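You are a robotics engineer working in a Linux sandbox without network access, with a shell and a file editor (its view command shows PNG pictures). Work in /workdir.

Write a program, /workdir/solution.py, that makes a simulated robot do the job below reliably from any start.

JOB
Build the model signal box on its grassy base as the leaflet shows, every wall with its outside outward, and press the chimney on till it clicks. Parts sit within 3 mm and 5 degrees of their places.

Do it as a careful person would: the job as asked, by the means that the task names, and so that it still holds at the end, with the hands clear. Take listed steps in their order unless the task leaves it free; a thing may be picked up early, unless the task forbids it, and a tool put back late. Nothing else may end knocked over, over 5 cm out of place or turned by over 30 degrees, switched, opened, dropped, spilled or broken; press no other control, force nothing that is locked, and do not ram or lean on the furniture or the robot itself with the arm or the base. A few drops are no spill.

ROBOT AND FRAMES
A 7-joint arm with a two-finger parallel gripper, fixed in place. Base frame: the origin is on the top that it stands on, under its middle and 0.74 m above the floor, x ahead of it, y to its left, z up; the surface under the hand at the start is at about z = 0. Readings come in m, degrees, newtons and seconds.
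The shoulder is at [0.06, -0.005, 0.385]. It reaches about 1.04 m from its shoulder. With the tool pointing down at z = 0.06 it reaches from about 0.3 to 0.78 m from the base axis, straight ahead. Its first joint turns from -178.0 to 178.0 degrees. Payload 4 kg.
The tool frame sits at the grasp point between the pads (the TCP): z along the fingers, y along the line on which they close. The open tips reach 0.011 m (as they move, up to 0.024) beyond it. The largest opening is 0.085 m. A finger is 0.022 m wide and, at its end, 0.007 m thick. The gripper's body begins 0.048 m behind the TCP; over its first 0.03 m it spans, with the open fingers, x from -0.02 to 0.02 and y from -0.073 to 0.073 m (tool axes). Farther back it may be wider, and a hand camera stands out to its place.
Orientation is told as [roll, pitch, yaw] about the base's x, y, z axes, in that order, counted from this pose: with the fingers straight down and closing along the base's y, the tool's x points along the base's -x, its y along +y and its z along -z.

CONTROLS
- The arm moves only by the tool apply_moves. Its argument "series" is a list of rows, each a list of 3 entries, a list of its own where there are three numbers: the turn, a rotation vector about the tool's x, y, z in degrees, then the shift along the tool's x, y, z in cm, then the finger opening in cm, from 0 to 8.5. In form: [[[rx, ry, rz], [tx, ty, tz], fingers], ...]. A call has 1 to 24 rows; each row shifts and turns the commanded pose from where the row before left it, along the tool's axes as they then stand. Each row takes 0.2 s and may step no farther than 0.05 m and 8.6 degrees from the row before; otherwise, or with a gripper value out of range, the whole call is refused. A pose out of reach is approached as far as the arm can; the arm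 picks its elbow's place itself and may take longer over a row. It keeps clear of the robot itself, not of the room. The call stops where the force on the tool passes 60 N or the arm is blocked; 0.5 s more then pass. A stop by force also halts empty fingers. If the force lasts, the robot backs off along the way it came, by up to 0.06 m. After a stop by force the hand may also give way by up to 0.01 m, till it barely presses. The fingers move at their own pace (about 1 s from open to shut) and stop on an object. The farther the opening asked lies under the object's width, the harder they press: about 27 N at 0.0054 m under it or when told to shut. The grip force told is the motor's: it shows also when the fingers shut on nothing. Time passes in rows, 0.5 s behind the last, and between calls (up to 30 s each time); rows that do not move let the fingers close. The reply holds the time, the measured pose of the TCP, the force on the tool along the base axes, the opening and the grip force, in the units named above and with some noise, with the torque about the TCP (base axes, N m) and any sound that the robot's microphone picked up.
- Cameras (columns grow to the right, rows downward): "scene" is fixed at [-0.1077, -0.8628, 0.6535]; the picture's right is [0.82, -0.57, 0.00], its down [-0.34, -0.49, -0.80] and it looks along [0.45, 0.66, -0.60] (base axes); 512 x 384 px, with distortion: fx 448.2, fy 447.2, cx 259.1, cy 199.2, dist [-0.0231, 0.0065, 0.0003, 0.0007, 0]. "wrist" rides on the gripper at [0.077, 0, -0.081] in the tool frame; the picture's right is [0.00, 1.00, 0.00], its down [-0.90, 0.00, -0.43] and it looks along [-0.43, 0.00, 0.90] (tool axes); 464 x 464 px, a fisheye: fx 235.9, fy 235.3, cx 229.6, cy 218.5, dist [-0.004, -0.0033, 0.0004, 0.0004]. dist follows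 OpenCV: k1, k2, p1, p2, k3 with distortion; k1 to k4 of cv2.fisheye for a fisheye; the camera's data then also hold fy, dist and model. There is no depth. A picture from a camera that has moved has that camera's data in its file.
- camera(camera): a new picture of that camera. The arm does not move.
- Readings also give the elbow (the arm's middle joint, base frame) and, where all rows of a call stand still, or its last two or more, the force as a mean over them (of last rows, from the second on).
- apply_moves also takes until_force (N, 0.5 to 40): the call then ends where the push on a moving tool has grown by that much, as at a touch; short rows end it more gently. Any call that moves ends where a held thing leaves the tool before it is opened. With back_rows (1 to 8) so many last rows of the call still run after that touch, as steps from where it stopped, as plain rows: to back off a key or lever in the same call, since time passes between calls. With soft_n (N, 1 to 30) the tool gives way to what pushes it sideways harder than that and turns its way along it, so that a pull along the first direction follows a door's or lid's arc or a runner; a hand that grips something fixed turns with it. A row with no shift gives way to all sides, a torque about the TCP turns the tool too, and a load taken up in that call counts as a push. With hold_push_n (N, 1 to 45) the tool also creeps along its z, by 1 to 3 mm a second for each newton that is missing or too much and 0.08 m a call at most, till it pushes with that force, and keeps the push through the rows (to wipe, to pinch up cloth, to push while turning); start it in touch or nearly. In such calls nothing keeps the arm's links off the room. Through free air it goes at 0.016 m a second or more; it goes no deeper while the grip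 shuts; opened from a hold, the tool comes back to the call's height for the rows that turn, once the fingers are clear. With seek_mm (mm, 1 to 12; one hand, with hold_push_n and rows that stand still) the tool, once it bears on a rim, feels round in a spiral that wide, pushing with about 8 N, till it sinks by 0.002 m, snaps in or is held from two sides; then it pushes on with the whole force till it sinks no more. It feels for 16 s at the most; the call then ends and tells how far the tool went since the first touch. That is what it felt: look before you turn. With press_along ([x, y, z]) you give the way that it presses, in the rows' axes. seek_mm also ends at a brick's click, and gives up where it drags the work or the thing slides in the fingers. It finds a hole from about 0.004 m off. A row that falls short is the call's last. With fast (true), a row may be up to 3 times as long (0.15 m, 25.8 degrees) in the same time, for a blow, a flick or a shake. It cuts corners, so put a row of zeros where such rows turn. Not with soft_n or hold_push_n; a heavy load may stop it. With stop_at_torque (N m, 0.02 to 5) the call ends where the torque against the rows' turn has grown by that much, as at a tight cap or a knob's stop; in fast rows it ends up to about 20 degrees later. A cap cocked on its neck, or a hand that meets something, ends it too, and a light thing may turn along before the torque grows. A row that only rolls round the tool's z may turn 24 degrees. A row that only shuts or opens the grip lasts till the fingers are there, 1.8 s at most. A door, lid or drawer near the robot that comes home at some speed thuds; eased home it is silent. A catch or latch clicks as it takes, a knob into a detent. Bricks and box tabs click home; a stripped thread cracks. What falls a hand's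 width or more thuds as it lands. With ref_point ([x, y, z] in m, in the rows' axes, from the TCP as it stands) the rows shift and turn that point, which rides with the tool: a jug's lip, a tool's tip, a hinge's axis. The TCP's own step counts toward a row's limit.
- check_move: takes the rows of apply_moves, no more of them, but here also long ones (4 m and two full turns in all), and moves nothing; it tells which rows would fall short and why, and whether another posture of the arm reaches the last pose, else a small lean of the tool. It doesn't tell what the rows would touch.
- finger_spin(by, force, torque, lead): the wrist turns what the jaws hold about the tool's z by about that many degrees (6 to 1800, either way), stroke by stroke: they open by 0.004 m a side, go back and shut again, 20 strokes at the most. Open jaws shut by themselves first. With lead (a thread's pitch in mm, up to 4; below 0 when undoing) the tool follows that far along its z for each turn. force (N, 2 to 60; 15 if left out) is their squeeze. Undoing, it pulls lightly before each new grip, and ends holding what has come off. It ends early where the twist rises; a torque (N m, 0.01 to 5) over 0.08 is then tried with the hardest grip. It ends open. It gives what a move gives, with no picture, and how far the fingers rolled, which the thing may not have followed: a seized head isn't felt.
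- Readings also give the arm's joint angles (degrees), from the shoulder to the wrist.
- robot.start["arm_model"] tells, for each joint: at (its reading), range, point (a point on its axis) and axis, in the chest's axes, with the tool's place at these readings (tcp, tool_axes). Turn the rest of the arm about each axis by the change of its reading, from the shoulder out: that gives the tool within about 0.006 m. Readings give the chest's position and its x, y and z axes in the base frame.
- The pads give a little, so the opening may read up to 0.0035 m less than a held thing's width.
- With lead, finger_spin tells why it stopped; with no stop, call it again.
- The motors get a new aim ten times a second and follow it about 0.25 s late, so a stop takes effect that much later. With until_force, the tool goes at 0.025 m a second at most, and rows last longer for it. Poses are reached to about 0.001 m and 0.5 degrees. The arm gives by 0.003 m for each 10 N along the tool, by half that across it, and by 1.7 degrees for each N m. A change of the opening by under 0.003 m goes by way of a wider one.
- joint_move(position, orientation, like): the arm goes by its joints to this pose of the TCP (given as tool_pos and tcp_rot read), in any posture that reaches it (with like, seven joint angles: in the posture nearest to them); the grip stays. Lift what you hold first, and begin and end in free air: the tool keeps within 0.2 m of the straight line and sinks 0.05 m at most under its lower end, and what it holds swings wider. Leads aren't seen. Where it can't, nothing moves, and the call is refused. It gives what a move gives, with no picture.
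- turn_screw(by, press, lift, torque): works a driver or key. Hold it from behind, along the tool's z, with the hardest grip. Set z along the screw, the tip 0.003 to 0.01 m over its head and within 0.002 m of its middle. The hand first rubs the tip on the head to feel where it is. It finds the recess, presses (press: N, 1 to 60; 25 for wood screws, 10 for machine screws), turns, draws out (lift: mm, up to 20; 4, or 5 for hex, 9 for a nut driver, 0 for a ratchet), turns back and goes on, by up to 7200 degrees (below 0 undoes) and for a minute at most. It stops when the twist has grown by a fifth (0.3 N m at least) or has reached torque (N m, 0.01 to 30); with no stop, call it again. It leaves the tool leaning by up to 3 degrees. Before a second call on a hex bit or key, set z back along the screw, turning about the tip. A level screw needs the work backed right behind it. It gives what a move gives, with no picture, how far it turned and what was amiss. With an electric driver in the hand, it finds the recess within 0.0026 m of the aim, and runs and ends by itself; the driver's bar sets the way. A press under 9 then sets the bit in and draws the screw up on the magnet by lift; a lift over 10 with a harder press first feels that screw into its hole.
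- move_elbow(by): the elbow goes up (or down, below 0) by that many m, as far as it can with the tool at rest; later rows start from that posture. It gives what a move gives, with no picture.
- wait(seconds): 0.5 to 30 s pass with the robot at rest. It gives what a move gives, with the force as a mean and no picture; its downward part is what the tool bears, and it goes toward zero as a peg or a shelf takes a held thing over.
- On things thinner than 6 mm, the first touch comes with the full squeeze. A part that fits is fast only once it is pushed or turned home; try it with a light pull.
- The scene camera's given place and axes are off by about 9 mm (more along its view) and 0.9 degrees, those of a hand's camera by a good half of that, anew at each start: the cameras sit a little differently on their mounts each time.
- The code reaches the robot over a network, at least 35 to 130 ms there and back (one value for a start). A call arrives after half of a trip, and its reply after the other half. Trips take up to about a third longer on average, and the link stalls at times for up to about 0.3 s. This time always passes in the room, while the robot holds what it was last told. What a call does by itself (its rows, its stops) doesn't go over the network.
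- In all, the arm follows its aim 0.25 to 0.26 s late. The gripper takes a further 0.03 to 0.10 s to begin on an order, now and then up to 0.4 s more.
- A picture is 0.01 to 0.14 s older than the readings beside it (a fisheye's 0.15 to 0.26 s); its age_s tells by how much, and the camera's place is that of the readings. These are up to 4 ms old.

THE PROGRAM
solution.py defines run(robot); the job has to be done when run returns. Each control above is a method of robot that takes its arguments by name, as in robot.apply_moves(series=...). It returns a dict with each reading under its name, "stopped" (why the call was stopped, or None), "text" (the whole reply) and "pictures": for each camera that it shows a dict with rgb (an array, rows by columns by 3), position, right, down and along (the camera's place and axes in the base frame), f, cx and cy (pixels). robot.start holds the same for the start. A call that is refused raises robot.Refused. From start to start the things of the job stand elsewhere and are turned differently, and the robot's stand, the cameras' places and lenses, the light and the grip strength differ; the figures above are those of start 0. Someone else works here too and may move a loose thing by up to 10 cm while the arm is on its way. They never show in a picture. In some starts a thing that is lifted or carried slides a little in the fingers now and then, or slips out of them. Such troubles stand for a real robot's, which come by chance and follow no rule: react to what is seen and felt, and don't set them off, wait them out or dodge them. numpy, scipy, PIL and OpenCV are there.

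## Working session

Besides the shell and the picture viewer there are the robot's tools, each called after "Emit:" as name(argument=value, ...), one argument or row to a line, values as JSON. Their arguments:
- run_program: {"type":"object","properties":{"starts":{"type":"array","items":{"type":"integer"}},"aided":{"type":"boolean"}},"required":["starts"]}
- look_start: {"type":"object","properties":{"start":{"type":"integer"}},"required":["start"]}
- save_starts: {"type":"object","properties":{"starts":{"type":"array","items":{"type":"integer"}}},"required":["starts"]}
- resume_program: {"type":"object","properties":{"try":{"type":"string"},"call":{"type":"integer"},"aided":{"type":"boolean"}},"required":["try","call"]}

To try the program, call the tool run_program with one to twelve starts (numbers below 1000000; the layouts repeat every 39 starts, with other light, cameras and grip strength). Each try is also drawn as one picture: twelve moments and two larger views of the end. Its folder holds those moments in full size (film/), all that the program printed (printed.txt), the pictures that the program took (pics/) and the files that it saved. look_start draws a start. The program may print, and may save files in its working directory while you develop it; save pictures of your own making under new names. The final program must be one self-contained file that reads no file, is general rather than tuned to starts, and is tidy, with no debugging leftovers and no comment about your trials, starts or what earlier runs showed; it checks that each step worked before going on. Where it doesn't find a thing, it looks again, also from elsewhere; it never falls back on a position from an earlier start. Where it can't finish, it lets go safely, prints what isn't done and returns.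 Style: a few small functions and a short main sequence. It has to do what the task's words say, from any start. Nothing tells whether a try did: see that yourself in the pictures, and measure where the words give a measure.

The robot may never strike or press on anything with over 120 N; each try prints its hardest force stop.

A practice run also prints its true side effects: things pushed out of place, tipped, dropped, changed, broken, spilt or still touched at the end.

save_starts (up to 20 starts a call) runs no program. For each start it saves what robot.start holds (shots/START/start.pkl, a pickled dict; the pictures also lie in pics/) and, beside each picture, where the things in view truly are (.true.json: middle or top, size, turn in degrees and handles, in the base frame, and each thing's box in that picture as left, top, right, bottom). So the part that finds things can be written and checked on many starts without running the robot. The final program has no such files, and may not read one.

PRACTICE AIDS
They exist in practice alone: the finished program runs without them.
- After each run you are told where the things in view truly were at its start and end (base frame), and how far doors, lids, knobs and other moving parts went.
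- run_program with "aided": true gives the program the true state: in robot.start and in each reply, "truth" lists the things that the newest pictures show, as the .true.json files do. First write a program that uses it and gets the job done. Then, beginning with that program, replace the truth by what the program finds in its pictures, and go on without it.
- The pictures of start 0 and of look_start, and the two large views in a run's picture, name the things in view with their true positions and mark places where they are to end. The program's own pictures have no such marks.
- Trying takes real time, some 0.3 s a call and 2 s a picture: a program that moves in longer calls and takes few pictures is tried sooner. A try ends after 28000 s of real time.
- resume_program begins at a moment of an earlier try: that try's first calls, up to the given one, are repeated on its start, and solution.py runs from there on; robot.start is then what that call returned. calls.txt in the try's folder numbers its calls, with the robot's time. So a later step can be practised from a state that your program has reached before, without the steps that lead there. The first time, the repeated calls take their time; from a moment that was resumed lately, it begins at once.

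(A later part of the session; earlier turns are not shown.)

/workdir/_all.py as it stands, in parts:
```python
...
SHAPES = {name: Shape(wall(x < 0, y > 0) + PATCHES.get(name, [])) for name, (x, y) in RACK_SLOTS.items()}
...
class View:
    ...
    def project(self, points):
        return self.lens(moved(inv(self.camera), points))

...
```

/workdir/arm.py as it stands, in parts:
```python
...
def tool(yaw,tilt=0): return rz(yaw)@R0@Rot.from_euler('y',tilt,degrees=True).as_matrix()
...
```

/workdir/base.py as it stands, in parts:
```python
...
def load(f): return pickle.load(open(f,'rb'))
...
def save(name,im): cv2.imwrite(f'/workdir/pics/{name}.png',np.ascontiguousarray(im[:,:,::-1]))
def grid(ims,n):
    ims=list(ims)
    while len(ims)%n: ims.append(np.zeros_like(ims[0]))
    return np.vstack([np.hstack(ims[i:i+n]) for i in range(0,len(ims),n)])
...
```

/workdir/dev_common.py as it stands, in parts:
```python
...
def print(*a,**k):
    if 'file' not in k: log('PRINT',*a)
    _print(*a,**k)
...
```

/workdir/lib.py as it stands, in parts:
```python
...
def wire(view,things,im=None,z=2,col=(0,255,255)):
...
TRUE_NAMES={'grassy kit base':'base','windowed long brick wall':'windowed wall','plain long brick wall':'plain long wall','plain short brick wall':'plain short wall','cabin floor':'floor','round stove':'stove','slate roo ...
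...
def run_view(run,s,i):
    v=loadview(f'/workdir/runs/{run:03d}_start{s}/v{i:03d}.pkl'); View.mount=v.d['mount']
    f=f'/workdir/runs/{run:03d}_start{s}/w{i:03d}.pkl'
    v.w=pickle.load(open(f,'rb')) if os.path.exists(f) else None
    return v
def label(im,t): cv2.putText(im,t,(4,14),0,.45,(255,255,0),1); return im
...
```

View /workdir/pics/a.png

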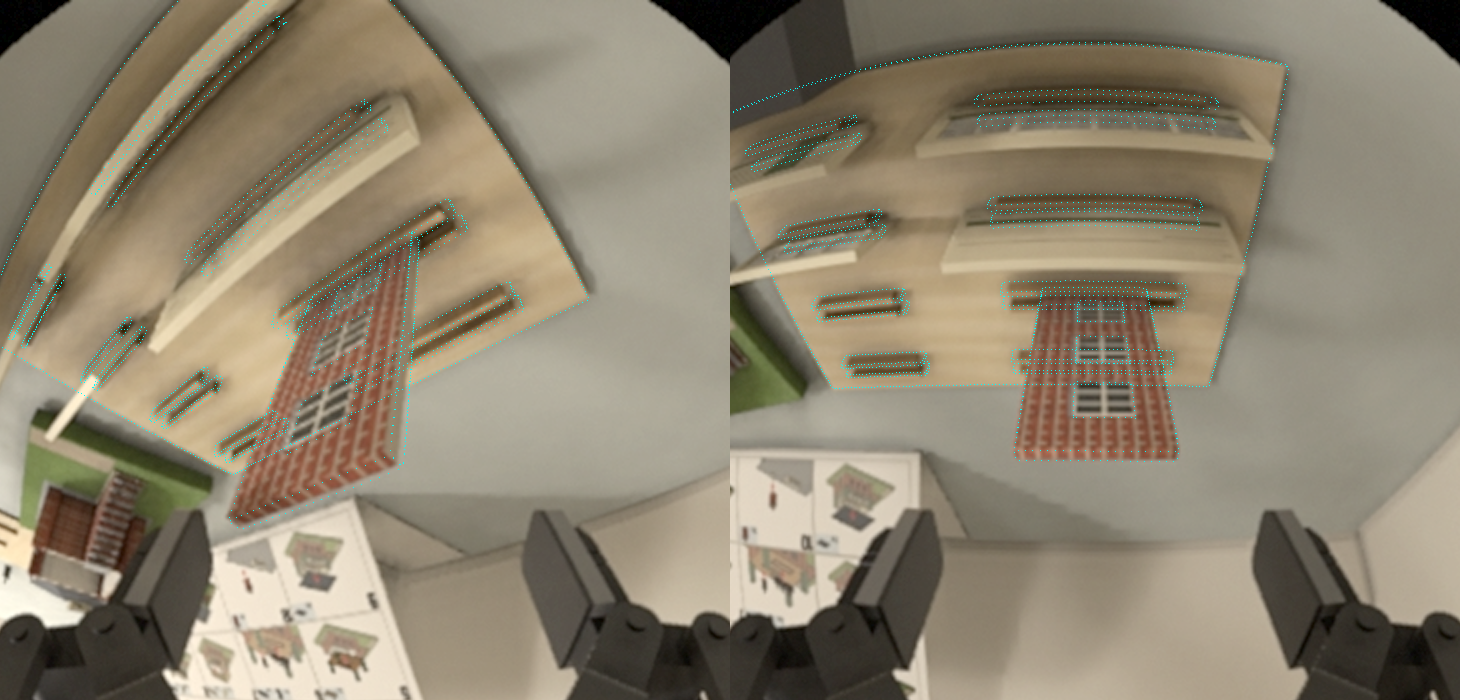

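```bash
cd /workdir; awk '/===== 2 build/,/===== 4 build/' runs/023_start17/log.txt | grep -v "slide\|fit_edges\|judged\|oriented\|-> None$\|settle" | cut -c1-170 | awk '{k=$3} k=="lower"{printf "%s ", $5 ($4=="TROUBLE"?"T":""); next} {print}' | head -80
```

```text
[132 v19] ===== 2 build_in plain short wall time 231.10 cpu 89
[136 v20] plan plain short wall 0 -> Move(grasp [ 15.45   0.    66.29   0.   174.     0.  ] w5.0 o17.0 r17.0 lean 6/6 goal [294.99 108.91  18.     0.     0.   179.94])
[150 v21] SABOTAGE plain short wall [286. 121. 176.]
[151 v21] put plain short wall True TROUBLE it has slipped
[151 v21] PRINT plain short wall: it has slipped
[178 v29] search plain short wall -> S(c1.38 e0.58 [412.19 210.93   2.25  53.62 -49.78 -74.97])
[182 v30] PRINT plain short wall: there is no way to take it
[206 v37] plan plain short wall 1 -> Move(grasp [   0.     12.06   56.73  102.8  -102.8    39.46] w76.0 o80.0 r85.0 lean 24/42 goal [311.35 300.07   6.     0.     0.    8
0.90 [247 v40] plan plain short wall 0 -> Move(grasp [ 15.45   0.    66.29 179.75   0.     9.42] w5.0 o17.0 r17.0 lean 6/6 goal [294.99 108.91  18.     0.     0.   179.94])
55.41 55.51 55.51 55.51 55.41 55.41 55.41 55.61 55.31 55.21 55.71 [324 v42] put plain short wall True TROUBLE it does not go in
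[324 v42] PRINT plain short wall: it does not go in
[345 v48] redirected plain short wall -> Move(grasp [ 15.83   0.    66.29 179.77   0.     9.07] w5.0 o17.0 r17.0 lean 6/6 goal [310.4  299.52   6.    -0.    -0.   -90.18]
13.11 22.11 22.11 13.01 [372 v50] plan plain short wall 0 -> Move(grasp [ 15.45   0.    66.29 179.75   0.     9.42] w5.0 o17.0 r17.0 lean 6/6 goal [ 295.2   109.     18.     -0.     -0.   -179.8
55.79 55.79 55.49 55.49 55.69 55.59 55.39 55.59 55.49 55.49 55.39 [454 v52] put plain short wall True TROUBLE it does not go in
[454 v52] PRINT plain short wall: it does not go in
[474 v58] redirected plain short wall -> Move(grasp [ 14.97  -0.    66.51 179.74   0.     9.74] w5.0 o17.0 r17.0 lean 6/6 goal [309.71 299.35   6.    -0.    -0.   -90.54]
6.69 15.39 14.69 6.29 [515 v60] plan plain short wall 0 -> Move(grasp [ 12.92   0.    69.39   0.   168.     0.  ] w5.0 o17.0 r17.0 lean 14/12 goal [ 294.69  109.16   18.     -0.     -0.   -179
-0.12 [546 v63] seated plain short wall -> True
[546 v63] ===== 3 build_in plain long wall time 797.80 cpu 137
[550 v64] plan plain long wall 0 -> Move(grasp [ -0.     0.    52.42   0.   180.     0.  ] w5.0 o17.0 r17.0 lean 1/0 goal [336.81  44.5   18.     0.     0.    90.2 ])
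[564 v65] SABOTAGE plain long wall [406. 262. 162.]
[565 v65] put plain long wall True TROUBLE it has slipped
[565 v65] PRINT plain long wall: it has slipped
[592 v73] search plain long wall -> S(c3.14 e0.69 [421.8  227.47  11.82 -89.56 -19.8   33.37])
[596 v74] PRINT plain long wall: there is no way to take it
[619 v81] plan plain long wall 2 -> Move(grasp [-21.96 -19.65  28.    29.58 110.4  110.4 ] w56.0 o60.0 r68.0 lean 39/60 goal [361.86 463.26  67.    69.42  69.2  -69.42])
10.20 4.80 10.30 10.40 11.10 9.40 10.10 10.00 11.60 8.70 10.00 10.10 [756 v83] put plain long wall False TROUBLE it does not go in
[756 v83] PRINT plain long wall: it does not go in
[776 v89] redirected plain long wall -> Move(grasp [-21.6  -19.2   28.    29.78 110.26 110.26] w56.0 o60.0 r68.0 lean 39/60 goal [309.   327.42  67.    68.88  69.54 -68.8
10.00 4.90 10.10 9.90 10.80 9.20 9.70 10.00 11.40 8.50 9.90 9.70 [895 v90] put plain long wall False TROUBLE it does not go in
[895 v90] recover TROUBLE it does not go in
[895 v90] PRINT plain long wall: it does not go in
[915 v96] redirected plain long wall -> Move(grasp [-21.6  -19.2   28.    29.78 110.26 110.26] w56.0 o60.0 r68.0 lean 39/60 goal [307.25 327.85  67.    69.76  68.98 -69.7
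15.40 22.60 18.80 18.80 19.60 18.00 [957 v99] search plain long wall -> S(c2.14 e0.42 [312.99 274.17  32.28 -91.94  -7.18 -13.11])
[964 v101] plan plain long wall 2 -> Move(grasp [   5.71  -13.71   28.     34.65 -106.65 -106.65] w56.0 o68.0 r68.0 lean 36/54 goal [306.1  271.95  67.   -69.88 -68.89 -6
[971 v102] pick plain long wall TROUBLE the fingers met something
[971 v102] PRINT plain long wall: the fingers met something
[997 v109] plan plain long wall 2 -> Move(grasp [   5.71  -14.91   28.     34.65 -106.65 -106.65] w56.0 o68.0 r68.0 lean 49/54 goal [306.1  271.95  67.   -69.88 -68.89 -6
thereT [1026 v111] put plain long wall False TROUBLE there is nothing under it
[1026 v111] PRINT plain long wall: there is nothing under it
[1047 v117] redirected plain long wall -> Move(grasp [   5.76  -14.86   28.     34.69 -106.63 -106.63] w56.0 o68.0 r68.0 lean 42/54 goal [306.9  272.31  67.   -69.56 -69.
thereT [1065 v118] put plain long wall False TROUBLE there is nothing under it
[1065 v118] recover TROUBLE there is nothing under it
[1065 v118] PRINT plain long wall: there is nothing under it
[1086 v124] redirected plain long wall -> Move(grasp [   5.76  -14.86   28.     34.69 -106.63 -106.63] w56.0 o68.0 r68.0 lean 42/54 goal [306.5  272.53  67.   -69.58 -69.
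thereT [1107 v125] put plain long wall False TROUBLE there is nothing under it
[1107 v125] recover TROUBLE there is nothing under it
[1107 v125] PRINT plain long wall: there is nothing under it
[1127 v131] redirected plain long wall -> Move(grasp [   5.76  -14.86   28.     34.69 -106.63 -106.63] w56.0 o68.0 r68.0 lean 42/54 goal [306.66 272.31  67.   -69.51 -69.
thereT [1140 v132] put plain long wall False TROUBLE there is nothing under it
[1140 v132] recover TROUBLE there is nothing under it
[1140 v132] PRINT plain long wall: there is nothing under it
[1161 v138] redirected plain long wall -> Move(grasp [   5.76  -14.86   28.     34.69 -106.63 -106.63] w56.0 o68.0 r68.0 lean 42/54 goal [306.6  272.22  67.   -69.59 -69.
thereT [1179 v139] put plain long wall False TROUBLE there is nothing under it
[1179 v139] recover TROUBLE there is nothing under it
[1179 v139] PRINT plain long wall: there is nothing under it
[1200 v145] redirected plain long wall -> Move(grasp [   5.76  -14.86   28.     34.69 -106.63 -106.63] w56.0 o68.0 r68.0 lean 42/54 goal [306.55 272.39  67.   -69.58 -69.
-0.76 [1230 v148] search plain long wall -> S(c2.49 e0.43 [ 336.42  329.59   17.8    -3.98  125.79 -125.1 ])
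[1233 v149] plan plain long wall 2 -> Move(grasp [ -3.96 -13.65  28.   -87.75  23.51 -23.51] w56.0 o68.0 r68.0 lean 30/60 goal [307.13 328.25  67.    69.6   69.08 -69.6 ]
0.32 [1276 v152] plan plain long wall 0 -> Move(grasp [ -6.15   0.    47.84   0.   132.     0.  ] w5.0 o17.0 r17.0 lean 42/48 goal [336.81  44.5   18.     0.     0.    90.2 ])
65.14 9.94 [1307 v155] seated plain long wall -> True
[1307 v155] ===== 4 build_in brick door wall time 1815.50 cpu 193
```

```bash
cd /workdir && python - <<'E'
from lib import *
ims=[]
for i in [39,42,43,45,83,97,111,119]:
    v=run_view(23,17,i); n,P=v.d['load'][0]; ims.append(label(wire(v,[(SHAPES[n],v.tool@P)],z=1)[40:420,50:410],str(i)))
save('a',grid(ims,4))
E
```

```text
(no output)
```

View /workdir/pics/a.png

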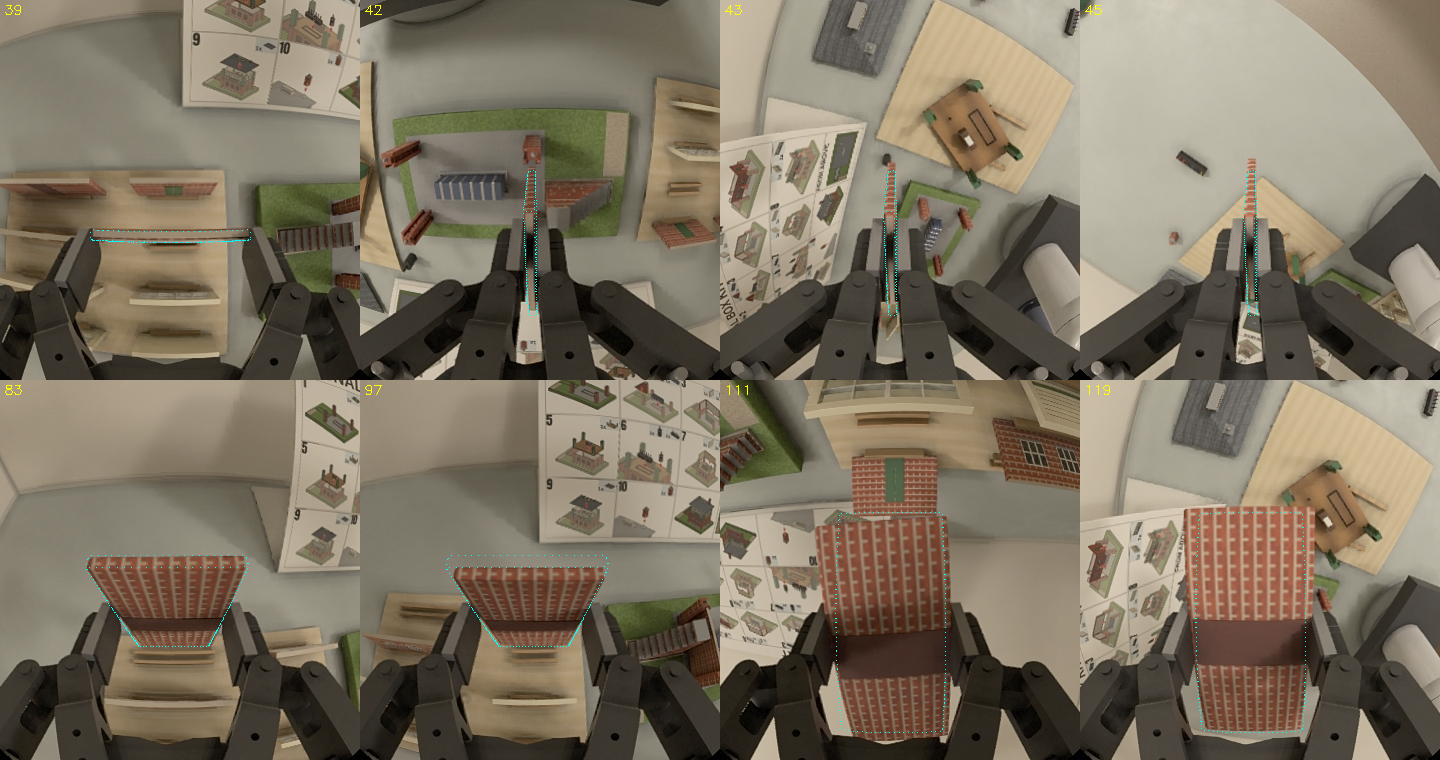

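```bash
cd /workdir
python - <<'E'
from lib import *
ims=[]
for s,n in (2,'plain short wall'),(17,'brick door wall'),(31,'brick door wall'):
    fs=sorted(glob.glob(f'runs/023_start{s}/v*.pkl')); c=[]
    for i in range(len(fs)-60,len(fs)):
        d=load(fs[i]); t=next((t for t in d['truth'] or [] if TRUE_NAMES.get(t['name'],t['name'])==n),None)
        if t: c.append((norm((d['tool']@d['mount'])[:3,3]-np.array(t['centre'])*1000),i,t))
    c.sort(key=lambda q:q[0]); print(s,c[0][2])
    for _,i,t in c[0],c[len(c)//3]:
        v=run_view(23,s,i); W=v.d['world']; u=v.project(np.array(t['centre'])[None]*1000)[0]
        im=wire(v,[(SHAPES[n],W[n])] if n in W else [],z=2); x,y=np.clip(2*u,230,928-230).astype(int)
        ims.append(label(im[y-230:y+230,x-230:x+230].copy(),f'{s} {i}'))
save('a',grid([ims[i] for i in (0,2,4,1,3,5)],3))
E
for s in 2 17 31; do grep "PRINT" runs/023_start$s/log.txt | cut -c1-90 | awk '{k=$0; sub(/^\[[^]]*\]/,"",k)} k!=p{print} {p=k}' | tail -6; done
```

```text
2 {'name': 'plain short brick wall', 'centre': [0.217, -0.033, 0.012], 'size': [0.076, 0.005, 0.056], 'yaw': 87.0, 'tilt': 109, 'foot_top_z': [0.0, 0.023]}
17 {'name': 'brick door wall', 'centre': [0.4, 0.298, 0.007], 'size': [0.076, 0.005, 0.056], 'yaw': -90.0, 'tilt': 99, 'foot_top_z': [0.0, 0.014]}
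31 {'name': 'brick door wall', 'centre': [0.467, 0.048, 0.019], 'size': [0.076, 0.005, 0.056], 'yaw': -90.0, 'tilt': 128, 'foot_top_z': [0.0, 0.038]}
[195 v23] PRINT plain short wall: it has slipped
[231 v33] PRINT plain short wall: there is no way to take it
[576 v131] PRINT Stopped: the plain short wall keeps failing
[577 v131] PRINT Not in place: plain short wall, plain long wall, brick door wall, windowe
[756 v83] PRINT plain long wall: it does not go in
[971 v102] PRINT plain long wall: the fingers met something
[1026 v111] PRINT plain long wall: there is nothing under it
[1318 v158] PRINT brick door wall: there is no way to take it
[1692 v263] PRINT Stopped: the brick door wall keeps failing
[1693 v263] PRINT Not in place: brick door wall, windowed wall, floor, stove, lever frame,
[499 v62] PRINT brick door wall: it has slipped
[667 v112] PRINT brick door wall: it is nowhere to be seen
[1477 v350] PRINT brick door wall: the arm was stopped on its way
[1646 v400] PRINT brick door wall: it is nowhere to be seen
[3024 v806] PRINT Stopped: the brick door wall keeps failing
[3025 v806] PRINT Not in place: brick door wall, windowed wall, floor, stove, lever frame,
```

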